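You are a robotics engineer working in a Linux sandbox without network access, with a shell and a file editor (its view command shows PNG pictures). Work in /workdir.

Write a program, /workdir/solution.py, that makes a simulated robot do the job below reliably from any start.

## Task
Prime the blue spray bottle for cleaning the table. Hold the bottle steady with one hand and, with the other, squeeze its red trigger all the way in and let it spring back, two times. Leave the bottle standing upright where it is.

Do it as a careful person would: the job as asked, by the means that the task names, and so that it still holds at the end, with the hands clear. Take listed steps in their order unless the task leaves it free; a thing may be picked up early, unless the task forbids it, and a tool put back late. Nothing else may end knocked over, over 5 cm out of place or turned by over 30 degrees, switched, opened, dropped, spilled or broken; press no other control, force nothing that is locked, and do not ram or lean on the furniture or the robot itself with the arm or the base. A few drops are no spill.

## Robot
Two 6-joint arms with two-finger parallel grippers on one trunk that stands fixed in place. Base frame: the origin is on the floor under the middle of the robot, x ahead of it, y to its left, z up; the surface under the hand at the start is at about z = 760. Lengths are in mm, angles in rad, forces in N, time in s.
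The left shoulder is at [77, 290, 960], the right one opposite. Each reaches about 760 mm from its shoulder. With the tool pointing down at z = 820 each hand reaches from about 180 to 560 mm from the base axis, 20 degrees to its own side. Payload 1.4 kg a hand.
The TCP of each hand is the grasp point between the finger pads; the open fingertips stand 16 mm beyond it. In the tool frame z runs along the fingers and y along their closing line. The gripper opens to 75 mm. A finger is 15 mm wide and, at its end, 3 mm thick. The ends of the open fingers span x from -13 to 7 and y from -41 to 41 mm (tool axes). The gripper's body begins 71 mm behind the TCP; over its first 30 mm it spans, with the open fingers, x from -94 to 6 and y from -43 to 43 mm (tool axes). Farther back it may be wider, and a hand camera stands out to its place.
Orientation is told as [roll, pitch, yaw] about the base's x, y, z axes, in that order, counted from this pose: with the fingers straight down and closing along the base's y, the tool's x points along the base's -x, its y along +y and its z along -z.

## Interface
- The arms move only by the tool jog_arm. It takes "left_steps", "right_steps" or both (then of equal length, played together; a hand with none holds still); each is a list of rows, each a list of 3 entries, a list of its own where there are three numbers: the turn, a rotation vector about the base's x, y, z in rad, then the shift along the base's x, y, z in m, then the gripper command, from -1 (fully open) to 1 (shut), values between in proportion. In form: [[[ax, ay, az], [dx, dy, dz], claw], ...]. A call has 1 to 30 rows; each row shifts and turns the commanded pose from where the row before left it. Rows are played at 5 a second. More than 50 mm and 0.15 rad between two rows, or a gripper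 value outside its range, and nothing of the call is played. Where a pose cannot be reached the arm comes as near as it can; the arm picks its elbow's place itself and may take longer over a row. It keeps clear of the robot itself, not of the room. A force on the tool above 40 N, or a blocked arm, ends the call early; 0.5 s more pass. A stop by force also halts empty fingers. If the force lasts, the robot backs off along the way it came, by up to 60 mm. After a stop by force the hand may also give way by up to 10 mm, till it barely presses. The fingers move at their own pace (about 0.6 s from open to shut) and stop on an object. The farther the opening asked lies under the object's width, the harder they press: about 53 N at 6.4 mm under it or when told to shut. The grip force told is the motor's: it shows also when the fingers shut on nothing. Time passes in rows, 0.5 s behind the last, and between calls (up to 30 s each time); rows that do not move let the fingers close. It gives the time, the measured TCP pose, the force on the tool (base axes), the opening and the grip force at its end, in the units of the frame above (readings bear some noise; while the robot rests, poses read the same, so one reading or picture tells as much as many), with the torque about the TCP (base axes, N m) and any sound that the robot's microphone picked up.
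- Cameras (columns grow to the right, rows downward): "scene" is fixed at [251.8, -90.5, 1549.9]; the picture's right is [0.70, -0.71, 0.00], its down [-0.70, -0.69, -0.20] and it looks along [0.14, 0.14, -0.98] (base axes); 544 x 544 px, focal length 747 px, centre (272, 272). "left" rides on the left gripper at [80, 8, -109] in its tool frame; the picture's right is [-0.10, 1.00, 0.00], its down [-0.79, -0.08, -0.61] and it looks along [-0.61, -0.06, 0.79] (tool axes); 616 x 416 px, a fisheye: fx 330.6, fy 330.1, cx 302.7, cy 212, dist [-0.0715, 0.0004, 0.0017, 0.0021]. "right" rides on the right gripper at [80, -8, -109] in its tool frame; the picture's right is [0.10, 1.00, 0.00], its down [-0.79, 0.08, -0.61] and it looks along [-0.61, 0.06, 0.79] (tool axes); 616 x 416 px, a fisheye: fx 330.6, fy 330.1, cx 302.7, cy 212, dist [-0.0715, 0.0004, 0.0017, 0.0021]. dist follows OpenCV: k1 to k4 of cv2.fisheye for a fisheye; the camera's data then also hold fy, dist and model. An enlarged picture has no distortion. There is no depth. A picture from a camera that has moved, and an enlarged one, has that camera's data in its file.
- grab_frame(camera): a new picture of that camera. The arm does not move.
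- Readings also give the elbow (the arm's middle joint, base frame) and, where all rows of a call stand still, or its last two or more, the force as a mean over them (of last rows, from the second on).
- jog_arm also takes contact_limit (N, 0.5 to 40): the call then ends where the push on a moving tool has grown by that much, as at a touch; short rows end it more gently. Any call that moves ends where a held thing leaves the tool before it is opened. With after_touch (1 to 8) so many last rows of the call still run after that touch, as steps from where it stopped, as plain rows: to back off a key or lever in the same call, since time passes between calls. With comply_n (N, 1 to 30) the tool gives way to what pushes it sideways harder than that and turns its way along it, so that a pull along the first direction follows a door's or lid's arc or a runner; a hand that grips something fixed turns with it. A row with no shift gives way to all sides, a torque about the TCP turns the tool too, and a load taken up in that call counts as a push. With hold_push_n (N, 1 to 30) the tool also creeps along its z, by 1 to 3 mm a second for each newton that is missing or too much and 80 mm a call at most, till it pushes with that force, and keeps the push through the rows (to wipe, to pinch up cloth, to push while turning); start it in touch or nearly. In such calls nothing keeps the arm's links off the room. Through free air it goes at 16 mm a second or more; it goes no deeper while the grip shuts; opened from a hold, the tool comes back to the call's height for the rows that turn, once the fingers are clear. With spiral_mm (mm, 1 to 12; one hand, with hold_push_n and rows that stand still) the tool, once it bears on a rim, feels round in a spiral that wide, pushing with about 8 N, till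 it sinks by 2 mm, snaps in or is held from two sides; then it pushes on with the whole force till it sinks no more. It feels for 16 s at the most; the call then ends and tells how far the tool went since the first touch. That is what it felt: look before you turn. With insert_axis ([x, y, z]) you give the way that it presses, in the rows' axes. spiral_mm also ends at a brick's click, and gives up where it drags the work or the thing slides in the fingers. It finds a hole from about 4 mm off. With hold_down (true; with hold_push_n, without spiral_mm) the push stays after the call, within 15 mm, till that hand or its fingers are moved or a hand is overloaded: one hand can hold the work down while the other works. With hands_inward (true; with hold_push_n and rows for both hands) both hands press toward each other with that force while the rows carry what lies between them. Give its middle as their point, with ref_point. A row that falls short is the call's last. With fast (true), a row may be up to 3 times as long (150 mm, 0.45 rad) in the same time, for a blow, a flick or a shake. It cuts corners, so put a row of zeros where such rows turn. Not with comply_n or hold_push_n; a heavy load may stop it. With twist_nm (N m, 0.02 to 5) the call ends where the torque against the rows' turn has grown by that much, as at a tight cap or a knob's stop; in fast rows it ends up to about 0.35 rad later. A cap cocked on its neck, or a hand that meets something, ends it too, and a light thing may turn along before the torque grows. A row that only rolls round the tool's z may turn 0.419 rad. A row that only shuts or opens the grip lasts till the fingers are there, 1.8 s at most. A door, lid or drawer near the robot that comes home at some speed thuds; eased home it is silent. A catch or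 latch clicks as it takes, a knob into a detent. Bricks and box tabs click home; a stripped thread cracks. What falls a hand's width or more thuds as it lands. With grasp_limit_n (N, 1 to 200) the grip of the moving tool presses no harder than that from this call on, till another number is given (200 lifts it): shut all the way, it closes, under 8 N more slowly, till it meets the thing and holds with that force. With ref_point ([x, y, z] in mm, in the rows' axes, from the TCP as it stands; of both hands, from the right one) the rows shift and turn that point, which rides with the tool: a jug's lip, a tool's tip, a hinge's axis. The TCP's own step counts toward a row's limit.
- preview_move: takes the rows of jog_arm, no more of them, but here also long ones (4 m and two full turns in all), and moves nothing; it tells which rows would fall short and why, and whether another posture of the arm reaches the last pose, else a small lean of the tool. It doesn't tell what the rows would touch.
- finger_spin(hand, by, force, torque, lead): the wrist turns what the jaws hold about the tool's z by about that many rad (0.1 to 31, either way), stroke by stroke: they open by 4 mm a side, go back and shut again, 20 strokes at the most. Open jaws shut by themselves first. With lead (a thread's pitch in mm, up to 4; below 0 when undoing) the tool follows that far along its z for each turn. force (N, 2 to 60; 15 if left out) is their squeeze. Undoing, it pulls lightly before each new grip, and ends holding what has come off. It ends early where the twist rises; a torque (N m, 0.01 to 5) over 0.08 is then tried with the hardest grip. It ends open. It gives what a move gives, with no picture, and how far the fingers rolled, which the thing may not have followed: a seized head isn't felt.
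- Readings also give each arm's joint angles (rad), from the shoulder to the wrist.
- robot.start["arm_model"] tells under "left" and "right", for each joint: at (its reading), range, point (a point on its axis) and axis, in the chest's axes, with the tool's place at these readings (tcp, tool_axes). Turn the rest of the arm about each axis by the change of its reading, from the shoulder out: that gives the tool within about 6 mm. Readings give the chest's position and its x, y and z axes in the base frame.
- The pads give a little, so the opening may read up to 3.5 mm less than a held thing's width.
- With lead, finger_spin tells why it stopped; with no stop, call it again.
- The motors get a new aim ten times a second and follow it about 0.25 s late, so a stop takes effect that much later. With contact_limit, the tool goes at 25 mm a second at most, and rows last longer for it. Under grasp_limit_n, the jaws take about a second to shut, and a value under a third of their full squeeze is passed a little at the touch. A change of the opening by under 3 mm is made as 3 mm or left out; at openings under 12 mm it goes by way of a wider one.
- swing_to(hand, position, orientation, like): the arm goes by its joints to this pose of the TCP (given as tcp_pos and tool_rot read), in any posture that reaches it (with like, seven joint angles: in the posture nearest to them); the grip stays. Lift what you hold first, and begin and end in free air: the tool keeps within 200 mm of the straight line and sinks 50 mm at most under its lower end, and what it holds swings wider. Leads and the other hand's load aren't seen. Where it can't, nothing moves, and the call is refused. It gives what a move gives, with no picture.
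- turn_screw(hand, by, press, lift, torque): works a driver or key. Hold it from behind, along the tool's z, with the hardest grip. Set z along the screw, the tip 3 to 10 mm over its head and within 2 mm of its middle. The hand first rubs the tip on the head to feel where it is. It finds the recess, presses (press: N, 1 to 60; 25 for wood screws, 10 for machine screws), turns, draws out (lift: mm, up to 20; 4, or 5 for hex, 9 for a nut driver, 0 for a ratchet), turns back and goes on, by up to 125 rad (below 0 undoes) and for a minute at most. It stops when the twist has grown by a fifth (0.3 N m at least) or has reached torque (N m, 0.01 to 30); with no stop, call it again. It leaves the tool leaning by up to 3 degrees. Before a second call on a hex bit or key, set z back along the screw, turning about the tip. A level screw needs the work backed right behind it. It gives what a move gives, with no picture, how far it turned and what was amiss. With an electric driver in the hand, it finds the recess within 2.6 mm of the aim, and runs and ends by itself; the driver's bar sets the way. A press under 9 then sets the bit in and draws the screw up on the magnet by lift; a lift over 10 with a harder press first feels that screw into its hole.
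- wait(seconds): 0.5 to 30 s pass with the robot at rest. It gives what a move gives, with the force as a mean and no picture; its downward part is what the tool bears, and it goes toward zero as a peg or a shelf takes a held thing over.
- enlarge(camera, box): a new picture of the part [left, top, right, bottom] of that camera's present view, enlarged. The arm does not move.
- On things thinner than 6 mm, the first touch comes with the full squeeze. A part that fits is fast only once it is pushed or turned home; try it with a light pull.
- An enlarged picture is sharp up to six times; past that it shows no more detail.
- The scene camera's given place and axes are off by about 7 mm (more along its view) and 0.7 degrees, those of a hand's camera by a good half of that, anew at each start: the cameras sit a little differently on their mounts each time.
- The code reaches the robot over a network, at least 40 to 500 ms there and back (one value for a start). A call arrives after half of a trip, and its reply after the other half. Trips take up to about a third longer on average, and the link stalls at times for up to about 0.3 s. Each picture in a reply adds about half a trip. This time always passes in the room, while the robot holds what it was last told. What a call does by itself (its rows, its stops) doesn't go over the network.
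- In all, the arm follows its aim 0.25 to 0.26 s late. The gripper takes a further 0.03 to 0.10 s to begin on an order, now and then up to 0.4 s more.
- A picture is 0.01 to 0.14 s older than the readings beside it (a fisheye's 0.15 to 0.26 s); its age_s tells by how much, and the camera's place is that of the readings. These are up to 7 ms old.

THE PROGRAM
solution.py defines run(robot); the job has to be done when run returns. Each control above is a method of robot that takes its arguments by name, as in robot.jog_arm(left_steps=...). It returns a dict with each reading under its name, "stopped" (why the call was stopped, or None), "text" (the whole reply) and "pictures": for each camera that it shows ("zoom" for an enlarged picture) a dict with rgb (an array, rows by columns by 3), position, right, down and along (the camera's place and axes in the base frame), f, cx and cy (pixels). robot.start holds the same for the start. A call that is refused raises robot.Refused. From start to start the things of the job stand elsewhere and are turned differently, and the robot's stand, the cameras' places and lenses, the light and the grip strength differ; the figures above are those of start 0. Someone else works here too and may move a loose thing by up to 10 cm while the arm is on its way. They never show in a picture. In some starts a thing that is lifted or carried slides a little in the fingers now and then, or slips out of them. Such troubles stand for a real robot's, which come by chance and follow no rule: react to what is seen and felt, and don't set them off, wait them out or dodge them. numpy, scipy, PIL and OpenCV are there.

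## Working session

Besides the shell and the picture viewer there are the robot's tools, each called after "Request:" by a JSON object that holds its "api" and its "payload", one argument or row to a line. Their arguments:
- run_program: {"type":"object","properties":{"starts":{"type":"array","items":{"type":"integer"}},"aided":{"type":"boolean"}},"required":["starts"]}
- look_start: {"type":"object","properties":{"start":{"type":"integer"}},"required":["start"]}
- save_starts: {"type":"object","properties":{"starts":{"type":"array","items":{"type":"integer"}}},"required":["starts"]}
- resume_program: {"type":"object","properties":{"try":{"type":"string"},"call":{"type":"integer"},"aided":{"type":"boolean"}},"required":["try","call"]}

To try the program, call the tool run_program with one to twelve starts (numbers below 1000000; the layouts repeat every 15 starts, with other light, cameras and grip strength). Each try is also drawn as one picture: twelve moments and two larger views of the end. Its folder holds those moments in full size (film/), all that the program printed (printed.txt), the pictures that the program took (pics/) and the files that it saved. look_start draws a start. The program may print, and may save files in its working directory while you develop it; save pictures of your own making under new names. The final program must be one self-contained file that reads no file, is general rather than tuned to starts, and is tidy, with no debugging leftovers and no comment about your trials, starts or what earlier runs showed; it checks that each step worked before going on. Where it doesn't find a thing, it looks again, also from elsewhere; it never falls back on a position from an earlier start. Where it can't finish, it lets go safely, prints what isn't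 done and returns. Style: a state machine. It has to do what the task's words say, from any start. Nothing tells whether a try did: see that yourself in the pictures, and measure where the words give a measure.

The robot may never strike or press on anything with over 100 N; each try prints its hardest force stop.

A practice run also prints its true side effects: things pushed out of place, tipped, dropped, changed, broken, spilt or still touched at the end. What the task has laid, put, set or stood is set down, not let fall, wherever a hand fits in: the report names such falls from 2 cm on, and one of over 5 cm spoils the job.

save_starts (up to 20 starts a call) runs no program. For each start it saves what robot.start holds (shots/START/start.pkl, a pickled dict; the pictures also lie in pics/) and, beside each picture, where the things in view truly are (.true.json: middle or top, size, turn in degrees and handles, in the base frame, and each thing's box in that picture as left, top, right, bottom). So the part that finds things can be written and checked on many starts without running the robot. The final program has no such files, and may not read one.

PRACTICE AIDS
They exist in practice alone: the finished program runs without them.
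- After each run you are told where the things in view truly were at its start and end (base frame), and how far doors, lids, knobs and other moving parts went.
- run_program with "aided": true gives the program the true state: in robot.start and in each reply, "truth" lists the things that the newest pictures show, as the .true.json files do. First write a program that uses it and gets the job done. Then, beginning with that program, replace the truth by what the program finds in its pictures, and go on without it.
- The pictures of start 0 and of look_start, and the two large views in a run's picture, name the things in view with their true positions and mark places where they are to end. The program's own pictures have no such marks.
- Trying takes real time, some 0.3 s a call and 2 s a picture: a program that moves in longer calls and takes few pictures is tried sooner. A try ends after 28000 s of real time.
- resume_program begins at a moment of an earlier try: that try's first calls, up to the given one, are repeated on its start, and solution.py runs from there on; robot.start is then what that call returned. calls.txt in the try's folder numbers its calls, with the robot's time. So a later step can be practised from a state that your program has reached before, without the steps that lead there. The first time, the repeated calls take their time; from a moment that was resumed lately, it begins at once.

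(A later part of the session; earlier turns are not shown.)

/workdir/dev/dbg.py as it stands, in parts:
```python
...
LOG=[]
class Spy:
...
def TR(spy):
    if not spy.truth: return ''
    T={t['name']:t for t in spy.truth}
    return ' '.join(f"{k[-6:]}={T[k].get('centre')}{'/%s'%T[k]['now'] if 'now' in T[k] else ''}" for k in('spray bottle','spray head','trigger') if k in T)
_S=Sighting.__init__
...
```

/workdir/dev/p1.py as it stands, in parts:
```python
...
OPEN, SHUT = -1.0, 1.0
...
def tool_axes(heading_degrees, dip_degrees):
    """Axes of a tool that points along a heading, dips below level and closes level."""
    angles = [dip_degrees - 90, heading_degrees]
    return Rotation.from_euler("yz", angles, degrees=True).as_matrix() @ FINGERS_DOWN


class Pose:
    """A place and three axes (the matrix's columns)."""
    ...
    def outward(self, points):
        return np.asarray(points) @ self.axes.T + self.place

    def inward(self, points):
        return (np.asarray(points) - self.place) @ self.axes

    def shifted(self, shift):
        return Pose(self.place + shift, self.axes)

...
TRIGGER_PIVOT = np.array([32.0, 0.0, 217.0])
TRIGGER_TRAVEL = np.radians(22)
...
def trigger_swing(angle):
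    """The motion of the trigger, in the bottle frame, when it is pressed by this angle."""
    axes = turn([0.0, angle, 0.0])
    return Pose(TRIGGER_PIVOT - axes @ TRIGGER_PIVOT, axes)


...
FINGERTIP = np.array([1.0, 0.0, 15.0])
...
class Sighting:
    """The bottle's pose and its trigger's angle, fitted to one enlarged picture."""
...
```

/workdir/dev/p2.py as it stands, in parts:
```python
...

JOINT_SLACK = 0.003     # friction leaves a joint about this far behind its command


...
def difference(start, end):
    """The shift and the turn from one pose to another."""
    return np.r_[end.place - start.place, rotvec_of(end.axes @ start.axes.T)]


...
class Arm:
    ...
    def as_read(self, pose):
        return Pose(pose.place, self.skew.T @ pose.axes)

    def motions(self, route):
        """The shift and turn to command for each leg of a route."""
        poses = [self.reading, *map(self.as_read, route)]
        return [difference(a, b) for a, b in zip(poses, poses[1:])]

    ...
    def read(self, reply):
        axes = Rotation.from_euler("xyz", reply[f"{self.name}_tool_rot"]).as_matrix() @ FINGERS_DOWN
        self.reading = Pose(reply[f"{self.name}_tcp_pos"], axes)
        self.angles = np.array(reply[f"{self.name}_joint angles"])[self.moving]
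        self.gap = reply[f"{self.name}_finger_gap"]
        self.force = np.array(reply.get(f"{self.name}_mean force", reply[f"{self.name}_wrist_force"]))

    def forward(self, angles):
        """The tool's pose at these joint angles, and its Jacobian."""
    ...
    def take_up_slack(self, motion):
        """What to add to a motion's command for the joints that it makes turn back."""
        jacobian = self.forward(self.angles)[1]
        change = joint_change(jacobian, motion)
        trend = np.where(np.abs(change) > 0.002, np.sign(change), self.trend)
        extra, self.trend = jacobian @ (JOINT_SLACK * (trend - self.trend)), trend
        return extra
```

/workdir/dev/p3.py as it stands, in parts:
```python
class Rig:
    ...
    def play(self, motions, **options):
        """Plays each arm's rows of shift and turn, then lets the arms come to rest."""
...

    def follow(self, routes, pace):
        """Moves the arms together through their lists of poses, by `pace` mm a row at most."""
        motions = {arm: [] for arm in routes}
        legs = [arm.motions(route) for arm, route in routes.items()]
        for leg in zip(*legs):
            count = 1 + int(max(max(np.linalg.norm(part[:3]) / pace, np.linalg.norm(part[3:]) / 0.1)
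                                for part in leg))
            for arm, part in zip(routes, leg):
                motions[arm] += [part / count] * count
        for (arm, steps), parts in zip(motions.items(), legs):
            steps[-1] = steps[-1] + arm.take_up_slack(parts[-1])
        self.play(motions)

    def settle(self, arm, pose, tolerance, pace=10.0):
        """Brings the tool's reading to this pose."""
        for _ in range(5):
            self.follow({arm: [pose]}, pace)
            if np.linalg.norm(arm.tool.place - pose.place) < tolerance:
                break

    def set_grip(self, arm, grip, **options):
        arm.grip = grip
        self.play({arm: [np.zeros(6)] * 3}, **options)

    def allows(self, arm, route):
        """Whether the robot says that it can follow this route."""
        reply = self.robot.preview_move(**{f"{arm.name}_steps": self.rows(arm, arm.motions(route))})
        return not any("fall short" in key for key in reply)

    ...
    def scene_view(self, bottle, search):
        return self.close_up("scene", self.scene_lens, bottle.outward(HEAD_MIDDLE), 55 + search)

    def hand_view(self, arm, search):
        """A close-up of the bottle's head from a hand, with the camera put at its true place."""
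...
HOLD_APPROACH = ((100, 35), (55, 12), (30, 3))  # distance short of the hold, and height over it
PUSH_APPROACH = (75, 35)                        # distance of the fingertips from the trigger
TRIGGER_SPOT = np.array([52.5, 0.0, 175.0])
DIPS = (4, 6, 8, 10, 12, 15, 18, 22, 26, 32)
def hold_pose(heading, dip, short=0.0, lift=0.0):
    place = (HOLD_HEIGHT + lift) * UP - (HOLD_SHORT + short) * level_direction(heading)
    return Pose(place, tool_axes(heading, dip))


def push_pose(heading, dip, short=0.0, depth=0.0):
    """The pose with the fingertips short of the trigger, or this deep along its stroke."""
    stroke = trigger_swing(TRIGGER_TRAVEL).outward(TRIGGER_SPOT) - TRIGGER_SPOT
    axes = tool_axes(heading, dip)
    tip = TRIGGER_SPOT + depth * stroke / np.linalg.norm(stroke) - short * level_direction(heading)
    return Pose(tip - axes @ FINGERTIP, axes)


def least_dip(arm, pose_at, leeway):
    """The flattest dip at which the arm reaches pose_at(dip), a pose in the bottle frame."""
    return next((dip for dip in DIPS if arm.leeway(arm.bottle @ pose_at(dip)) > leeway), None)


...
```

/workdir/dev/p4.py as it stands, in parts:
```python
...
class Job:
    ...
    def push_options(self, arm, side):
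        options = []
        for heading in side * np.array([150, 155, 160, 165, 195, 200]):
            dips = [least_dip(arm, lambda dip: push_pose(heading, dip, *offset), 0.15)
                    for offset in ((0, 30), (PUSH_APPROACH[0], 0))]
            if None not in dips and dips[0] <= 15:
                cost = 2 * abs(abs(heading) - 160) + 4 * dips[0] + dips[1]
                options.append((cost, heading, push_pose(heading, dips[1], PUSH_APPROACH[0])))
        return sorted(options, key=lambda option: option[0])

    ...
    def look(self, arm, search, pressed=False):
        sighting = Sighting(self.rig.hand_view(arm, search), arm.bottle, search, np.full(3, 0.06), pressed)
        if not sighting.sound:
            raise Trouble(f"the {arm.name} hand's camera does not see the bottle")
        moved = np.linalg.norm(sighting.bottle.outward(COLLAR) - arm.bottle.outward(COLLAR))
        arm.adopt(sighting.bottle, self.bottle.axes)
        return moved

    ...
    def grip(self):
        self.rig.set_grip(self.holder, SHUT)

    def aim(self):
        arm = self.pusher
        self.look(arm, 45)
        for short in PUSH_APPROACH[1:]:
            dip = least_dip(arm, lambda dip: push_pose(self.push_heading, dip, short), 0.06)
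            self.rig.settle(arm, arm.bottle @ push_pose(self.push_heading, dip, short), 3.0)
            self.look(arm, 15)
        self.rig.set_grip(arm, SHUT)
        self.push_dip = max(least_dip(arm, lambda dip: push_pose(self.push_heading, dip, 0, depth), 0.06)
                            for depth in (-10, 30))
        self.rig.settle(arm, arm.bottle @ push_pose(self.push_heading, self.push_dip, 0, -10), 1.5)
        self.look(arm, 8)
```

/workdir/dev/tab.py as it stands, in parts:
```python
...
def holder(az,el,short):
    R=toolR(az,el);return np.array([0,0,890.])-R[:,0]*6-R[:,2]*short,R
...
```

```bash
cd /workdir/dev; python3 - <<'E'
s=open('p2.py').read()
s=s.replace('''JOINT_SLACK = 0.003     # friction leaves a joint about this far behind its command
''','''JOINT_SLACK = 0.003                                     # how far friction holds a joint back
JOINT_STIFFNESS = np.array([80, 80, 80, 10, 10, 10]) * 1e3  # N mm a rad
''')
s=s.replace('''    def motions(self, route):
        """The shift and turn to command for each leg of a route."""
        poses = [self.reading, *map(self.as_read, route)]
''','''    def motions(self, route):
        """The shift and turn to command for each leg of a route."""
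        poses = [self.as_read(pose) for pose in route]
''')
s+='''
    def braced(self, pose, force, point):
        """What to command for the soft arm to stay at a pose while it exerts a force at a point."""
        tool, jacobian = self.forward(self.angles)
        wrench = np.r_[force, np.cross(point - pose.place, force)]
        bent = self.forward(self.angles + jacobian.T @ wrench / JOINT_STIFFNESS)[0]
        return Pose(pose.place + bent.place - tool.place, bent.axes @ tool.axes.T @ pose.axes)
'''
open('p2.py','w').write(s)
s=open('p3.py').read()
a=s.index("    def follow(");b=s.index("    def settle(")
s=s[:a]+'''    def steer(self, routes, pace, take_up_slack=False):
        """Shifts the arms' commands together along their routes, by `pace` mm a row at most."""
        motions = {arm: [] for arm in routes}
        legs = [arm.motions(route) for arm, route in routes.items()]
        for leg in zip(*legs):
            count = 1 + int(max(max(np.linalg.norm(part[:3]) / pace, np.linalg.norm(part[3:]) / 0.1)
                                for part in leg))
            for arm, part in zip(routes, leg):
                motions[arm] += [part / count] * count
        for (arm, steps), parts in zip(motions.items(), legs):
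            steps[-1] = steps[-1] + take_up_slack * arm.take_up_slack(parts[-1])
        self.play(motions)

    def follow(self, routes, pace):
        """Moves the free arms together from where they are through their lists of poses."""
        self.steer({arm: [arm.tool, *route] for arm, route in routes.items()}, pace, take_up_slack=True)

'''+s[b:]
s=s.replace("arm.motions(route))})","arm.motions([arm.tool, *route]))})")
a=s.index("def push_pose(");b=s.index("def least_dip(")
s=s[:a]+'''def push_pose(heading, dip, short=0.0, angle=0.0):
    """The pose with the fingertips this far short of the trigger, which is pressed by this angle."""
    axes = tool_axes(heading, dip)
    tip = trigger_swing(angle).outward(TRIGGER_SPOT) + [short, 0.0, 0.0]
    return Pose(tip - axes @ FINGERTIP, axes)


'''+s[b:]
s=s.replace("np.array([52.5, 0.0, 175.0])","np.array([54.5, 0.0, 173.0])").replace("PUSH_APPROACH = (75, 35)","PUSH_APPROACH = (75, 40)")
open('p3.py','w').write(s)
s=open('p4.py').read()
s=s.replace("((0, 30), (PUSH_APPROACH[0], 0))","((-10, TRIGGER_TRAVEL), (PUSH_APPROACH[0], 0))")
s=s.replace("self.rig.set_grip(self.holder, SHUT)","self.rig.set_grip(self.holder, SHUT, grasp_limit_n=25)")
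a=s.index("        self.push_dip = max(")
s=s[:a]+'''        self.push_dip = max(least_dip(arm, lambda dip: push_pose(self.push_heading, dip, *offset), 0.06)
                            for offset in ((10, 0), (-10, TRIGGER_TRAVEL)))
        self.rig.settle(arm, arm.bottle @ push_pose(self.push_heading, self.push_dip, 15), 3.0)
        self.look(arm, 8)
        self.rig.settle(arm, arm.bottle @ push_pose(self.push_heading, self.push_dip, 5), 2.0, 4.0)

    def stroke_poses(self, angle, push, resistance):
        """The two hands' commands for this push at this angle of the trigger."""
        spot = trigger_swing(angle).outward(TRIGGER_SPOT)
        way = np.cross([0.0, 1.0, 0.0], spot - TRIGGER_PIVOT)
        force = self.pusher.bottle.axes @ (push * way / np.linalg.norm(way))
        pose = self.pusher.bottle @ push_pose(self.push_heading, self.push_dip, 0.0, angle)
        return (self.holder.braced(self.held, resistance - force * [1, 1, 0], self.holder.bottle.outward(spot)),
                self.pusher.braced(pose, force, self.pusher.bottle.outward(spot)))
'''
open('p4.py','w').write(s)
E
cat > exp3.py <<'E'
def run(robot):
    global SPY
    SPY=Spy(robot); j=Job(SPY); rig=j.rig
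    try:
        for st in (j.calibrate,j.locate,j.stage,j.approach,j.grip,j.aim):
            st(); print(st.__name__,TR(SPY),j.hold_heading,j.push_heading,[a.gap for a in rig.arms])
        H,P=j.holder,j.pusher; j.held=held=H.tool
        def views():
            A=[]
            A.append(_quiet(rig.scene_view(j.bottle,15),j.bottle,15,np.array([.02,.02,.1]),True))
            for a in(H,P): A.append(_quiet(rig.hand_view(a,10),a.bottle,10,np.full(3,.03),True))
            print('  ',TR(SPY),*[f'{np.degrees(s.angle):.1f}({s.match:.2f},{s.trigger_length})' for s in A])
            print('   TIP',P.bottle.inward(P.tool.outward(FINGERTIP)),'rel',A[2].bottle.inward(P.tool.outward(FINGERTIP)),'HOLD',np.r_[1,1,1,57,57,57]*difference(held,H.tool),'F',P.force,H.force,H.gap)
        views()
        hist=[(H.tool,P.tool)];res=np.zeros(3)
        for ang,F in ((0,1),(5.5,3.5),(11,5),(16.5,6.5),(22,8),(22,10),(22,12),(22,14),(22,16),(22,18)):
            res=res-0.3*(H.tool.place-held.place)*[1,1,0]
            print('step',ang,F,res)
            hist.append(j.stroke_poses(np.radians(ang),F,res))
            rig.steer(dict(zip((H,P),zip(*hist[-2:]))),6); views()
        rig.steer(dict(zip((H,P),zip(*hist[::-1]))),8); views()
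        rig.follow({P:[P.bottle@push_pose(j.push_heading,j.push_dip,60)]},15)
        rig.set_grip(H,OPEN); views()
        dip=least_dip(H,lambda dip:hold_pose(j.hold_heading,dip,100,30),.04)
        rig.follow({H:[H.tool.shifted(H.tool.axes[:,2]*-30),H.bottle@hold_pose(j.hold_heading,dip,100,30)]},15); views()
    except Trouble as e: print('TROUBLE',e,LOG[-1][2]['text'][-900:])
    finally: pickle.dump((SPY.start,LOG),open('log.pkl','wb'))
E
cat >> dbg.py <<'E'
def _quiet(*a):
    s=Sighting.__new__(Sighting); _S(s,*a); return s
E
cat p1.py p2.py p3.py p4.py dbg.py exp3.py > ../solution.py
```

```text
(no output)
```

Request:
{"api": "run_program", "payload": {
  "starts": [0],
  "aided": true
}}

```text
start 0: the program ran to its end; ended at 107 s after 77 calls; force stops 0; side effects: none; picture: runs/010_start0/film.png
truly, at the start (base frame, mm): spray bottle middle [450.0, 5.0, 848.0], turned 90.0 degrees; trigger middle [450.0, -35.0, 951.0], turned to -0.0 degrees (shut 0.0, open 22.0); nozzle middle [450.0, -42.0, 990.0], turned to 0.0 degrees (shut 0.0, open 90.0); spray head middle [450.0, 7.0, 885.0], turned 90.0 degrees; microfibre cloth middle [628.0, -201.0, 775.0], its own corners [[572.0, -138.0, 768.0], [569.0, -147.0, 774.0], [561.0, -149.0, 780.0], [577.0, -137.0, 785.0]], 28% lying open; tray middle [663.0, -235.0, 772.0], turned -90.0 degrees
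truly, at the end (base frame, mm): spray bottle middle [456.0, 2.0, 848.0], turned 93.0 degrees; trigger middle [458.0, -38.0, 951.0], turned to -0.0 degrees (shut 0.0, open 22.0); nozzle middle [458.0, -44.0, 990.0], turned to 0.0 degrees (shut 0.0, open 90.0); spray head middle [456.0, 5.0, 885.0], turned 93.0 degrees; microfibre cloth middle [628.0, -201.0, 775.0], its own corners [[572.0, -138.0, 768.0], [569.0, -147.0, 774.0], [561.0, -149.0, 780.0], [577.0, -137.0, 785.0]], 28% lying open; tray middle [663.0, -235.0, 772.0], turned -90.0 degrees
truly, parts that move: trigger turns from 0 (shut) to 22 (open) degrees: -0 at the start, -0 to 22 on the way, -0 at the end; nozzle turns from 0 (shut) to 90 (open) degrees: 0 at the start, 0 to 0 on the way, 0 at the end
-0.2 -0.2] F [-3.1 -8.8  2.1] [-2.2  7.2  2.5] 57.5
step 22 10 [0.9 2.3 0. ]
   bottle=[452.0, 6.0, 848.0] y head=[452.0, 8.0, 885.0] rigger=[452.0, -24.0, 950.0]/20.1 20.4(0.98,28) 20.2(0.81,13) 18.2(1.00,7)
   TIP [ 34.2  -0.3 169.3] rel [ 38.    0.8 167.8] HOLD [-0.5 -1.9  0.6 -0.4 -0.2 -0.2] F [ 0.7 -9.2  2.1] [-3.4  8.4  3.5] 57.5
step 22 12 [1.1 2.9 0. ]
   bottle=[452.0, 6.0, 848.0] y head=[452.0, 8.0, 885.0] rigger=[452.0, -23.0, 950.0]/22.0 22.3(0.98,26) 22.1(0.81,13) 16.3(0.98,4)
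   TIP [ 32.3  -0.6 169.6] rel [ 36.9   1.7 167.1] HOLD [-0.7 -2.   0.7 -0.5 -0.2 -0.2] F [ -1.7 -10.7   2.4] [-2.2  9.4  0.8] 57.5
step 22 14 [1.3 3.5 0. ]
   bottle=[452.0, 6.0, 849.0] y head=[452.0, 9.0, 886.0] rigger=[452.0, -22.0, 951.0]/22.0 22.2(0.96,25) 22.3(0.76,13) 16.4(0.98,5)
   TIP [ 31.3  -0.9 170.8] rel [ 36.7   1.8 167.3] HOLD [-0.7 -2.7  1.2 -0.6 -0.4 -0.3] F [ -0.3 -11.2   0.2] [-4.3 11.7  3.7] 57.5
step 22 16 [1.5 4.3 0. ]
   bottle=[452.0, 6.0, 849.0] y head=[452.0, 9.0, 886.0] rigger=[452.0, -22.0, 951.0]/22.0 22.2(0.96,25) 22.0(0.77,13) 16.5(0.98,5)
   TIP [ 30.5  -1.2 170.9] rel [ 36.7   1.7 167.4] HOLD [-0.7 -2.7  1.5 -0.6 -0.4 -0.3] F [ -0.4 -13.    1.2] [-2.1 12.2  1. ] 57.5
step 22 18 [1.7 5.1 0. ]
   bottle=[453.0, 6.0, 850.0] y head=[452.0, 10.0, 887.0] rigger=[451.0, -19.0, 953.0]/22.0 22.4(0.98,25) 22.3(0.74,15) 16.6(0.98,7)
   TIP [ 28.2  -1.9 173. ] rel [ 36.2   1.8 168.2] HOLD [-0.  -2.6  2.7 -0.8 -0.6 -0.2] F [ -1.4 -13.    2.3] [-2.1 12.7  3.4] 57.5
   bottle=[454.0, 6.0, 850.0] y head=[453.0, 10.0, 886.0] rigger=[454.0, -30.0, 954.0]/-0.0 0.3(0.97,43) 3.2(0.82,13) -0.7(1.00,30)
   TIP [ 54.6   5.2 175.3] rel [ 57.7  -0.4 171.5] HOLD [ 3.1  0.5  1.8 -0.5 -0.5  0.7] F [ 0.9  0.9 -1.4] [ 0.1  0.8 -1.6] 57.3
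   #69 t=97.1 right at [ 452.2 -120.8  929.6] err [ 0.3 -3.5 -4.7] [ 0.1  0.5 -0.3] F [ 3.9  1.4 -2.6] gap 0.0
   bottle=[456.0, 2.0, 848.0] y head=[456.0, 5.0, 885.0] rigger=[458.0, -38.0, 951.0]/-0.0 0.3(0.98,40) 2.3(0.83,27) 0.2(0.99,48)
   TIP [117.4   0.6 168.6] rel [110.9 -11.4 169.4] HOLD [ 1.4  0.2 -1.2 -0.   0.1  0.3] F [ 2.6  1.1 -2.2] [ 0.4 -0.1 -1.1] 75.0
   #74 t=104.6 left at [371.4  62.4 885.4] err [-5.1 -3.6 -2.5] [ 0.2  0.3 -1. ] F [ 2.7 -0.8 -3.1] gap 75.0
   bottle=[456.0, 2.0, 848.0] y head=[456.0, 5.0, 885.0] rigger=[458.0, -38.0, 951.0]/-0.0 0.2(0.98,39) 0.9(0.99,78) 0.2(0.99,48)
   TIP [117.5   0.6 168.5] rel [111.3 -11.6 169.2] HOLD [-88.6  53.4  28.7   0.4   0.2  -1.5] F [ 2.8  1.3 -1.9] [ 2.7 -0.8 -3.1] 75.0
```

```bash
cd /workdir; cat $(ls -d runs/* | tail -1)/printed.txt | cut -c1-170 | sed -n '/^grip/,/step 22 12/p'
```

```text
grip bottle=[450.0, 5.0, 848.0] y head=[450.0, 7.0, 885.0] rigger=[450.0, -35.0, 951.0]/-0.0 55 160 [58.0, 75.0]
   #15 see d=[ 7.5  4.8 -5.4] collar=[461.8   7.1 928.5] rot=[-0.6  1.5 -1.1] ang=0.0 m=1.00 n=146/51
   #16 t=32.1 right at [ 452.6 -103.   932.8] err [-1.3 -2.  -1.5] [0.1 0.2 0.3] F [-3.3 -1.2  1.8] gap 75.0
   #17 see d=[-1.6  2.1  0.6] collar=[457.    9.6 930.8] rot=[0.4 0.1 0.2] ang=0.0 m=1.00 n=147/51
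   #19 t=36.3 right at [452.8 -74.1 933.1] err [ 0.6 -0.2 -0.9] [-0.5  0.3 -0. ] F [-3.9 -2.1  1.9] gap 0.0
   #20 see d=[-0.8  1.7  0.8] collar=[456.2  11.3 930.6] rot=[0.3 0.2 0.4] ang=0.0 m=1.00 n=77/30
   #21 t=38.4 right at [453.  -61.7 934.5] err [1.3 0.6 0.3] [ 0.4 -0.3 -0.1] F [-1.4 -1.3  1. ] gap 0.0
aim bottle=[450.0, 5.0, 848.0] y head=[450.0, 7.0, 885.0] rigger=[450.0, -36.0, 951.0]/-0.0 55 160 [57.4, 0.0]
   bottle=[450.0, 5.0, 848.0] y head=[450.0, 7.0, 885.0] rigger=[450.0, -36.0, 951.0]/-0.0 0.3(0.98,41) 0.3(0.77,10) 0.7(1.00,26)
   TIP [ 58.2   1.4 174.1] rel [ 58.5   0.9 173. ] HOLD [ 0.1 -0.2  0.2 -0.1  0.1  0. ] F [-1.4 -1.3  1. ] [-1.6  1.   1.9] 57.4
step 0 1 [-0.   0.1  0. ]
   bottle=[450.0, 5.0, 848.0] y head=[450.0, 7.0, 885.0] rigger=[451.0, -36.0, 951.0]/-0.0 0.9(0.95,37) -0.0(0.81,11) 0.5(1.00,25)
   TIP [ 55.9  -0.1 172.9] rel [ 56.7  -0.3 172. ] HOLD [-0.9 -1.3  0.1 -0.1  0.1 -0.2] F [-1.8 -3.1  1.6] [-1.1  1.9  2.2] 57.4
step 5.5 3.5 [0.2 0.5 0. ]
   bottle=[451.0, 5.0, 848.0] y head=[451.0, 8.0, 885.0] rigger=[451.0, -33.0, 950.0]/4.4 5.3(0.95,33) 5.0(0.82,12) 4.6(1.00,19)
   TIP [ 50.9  -0.3 171.4] rel [ 52.6  -0.1 170.6] HOLD [-0.5 -1.3  0.3 -0.2 -0.  -0.2] F [-2.2 -5.1  2.4] [-2.5  4.7  2.2] 57.5
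step 11 5 [0.4 0.9 0. ]
   bottle=[451.0, 5.0, 848.0] y head=[451.0, 8.0, 885.0] rigger=[451.0, -30.0, 950.0]/10.2 11.0(0.94,29) 10.3(0.81,14) 9.9(0.98,14)
   TIP [ 45.2  -0.3 169.9] rel [ 47.4  -0.  169.1] HOLD [-0.6 -1.5  0.4 -0.2 -0.1 -0.2] F [-1.3 -6.3  1.9] [-1.8  5.   3.3] 57.5
step 16.5 6.5 [0.6 1.3 0. ]
   bottle=[451.0, 5.0, 848.0] y head=[451.0, 8.0, 885.0] rigger=[452.0, -28.0, 950.0]/14.5 15.1(0.95,30) 14.7(0.81,16) 14.0(1.00,11)
   TIP [ 40.7  -0.5 169.5] rel [ 43.    0.3 168.3] HOLD [-0.5 -1.6  0.4 -0.2 -0.1 -0.2] F [-2.7 -7.2  2.2] [-2.9  5.9  1.2] 57.5
step 22 8 [0.7 1.8 0. ]
   bottle=[451.0, 5.0, 848.0] y head=[451.0, 8.0, 885.0] rigger=[452.0, -26.0, 950.0]/18.4 18.9(0.98,30) 18.7(0.77,14) 17.6(1.00,9)
   TIP [ 36.3  -0.3 169.1] rel [ 39.4   0.3 167.9] HOLD [-0.5 -1.7  0.3 -0.3 -0.2 -0.2] F [-3.1 -8.8  2.1] [-2.2  7.2  2.5] 57.5
step 22 10 [0.9 2.3 0. ]
   bottle=[452.0, 6.0, 848.0] y head=[452.0, 8.0, 885.0] rigger=[452.0, -24.0, 950.0]/20.1 20.4(0.98,28) 20.2(0.81,13) 18.2(1.00,7)
   TIP [ 34.2  -0.3 169.3] rel [ 38.    0.8 167.8] HOLD [-0.5 -1.9  0.6 -0.4 -0.2 -0.2] F [ 0.7 -9.2  2.1] [-3.4  8.4  3.5] 57.5
step 22 12 [1.1 2.9 0. ]
```

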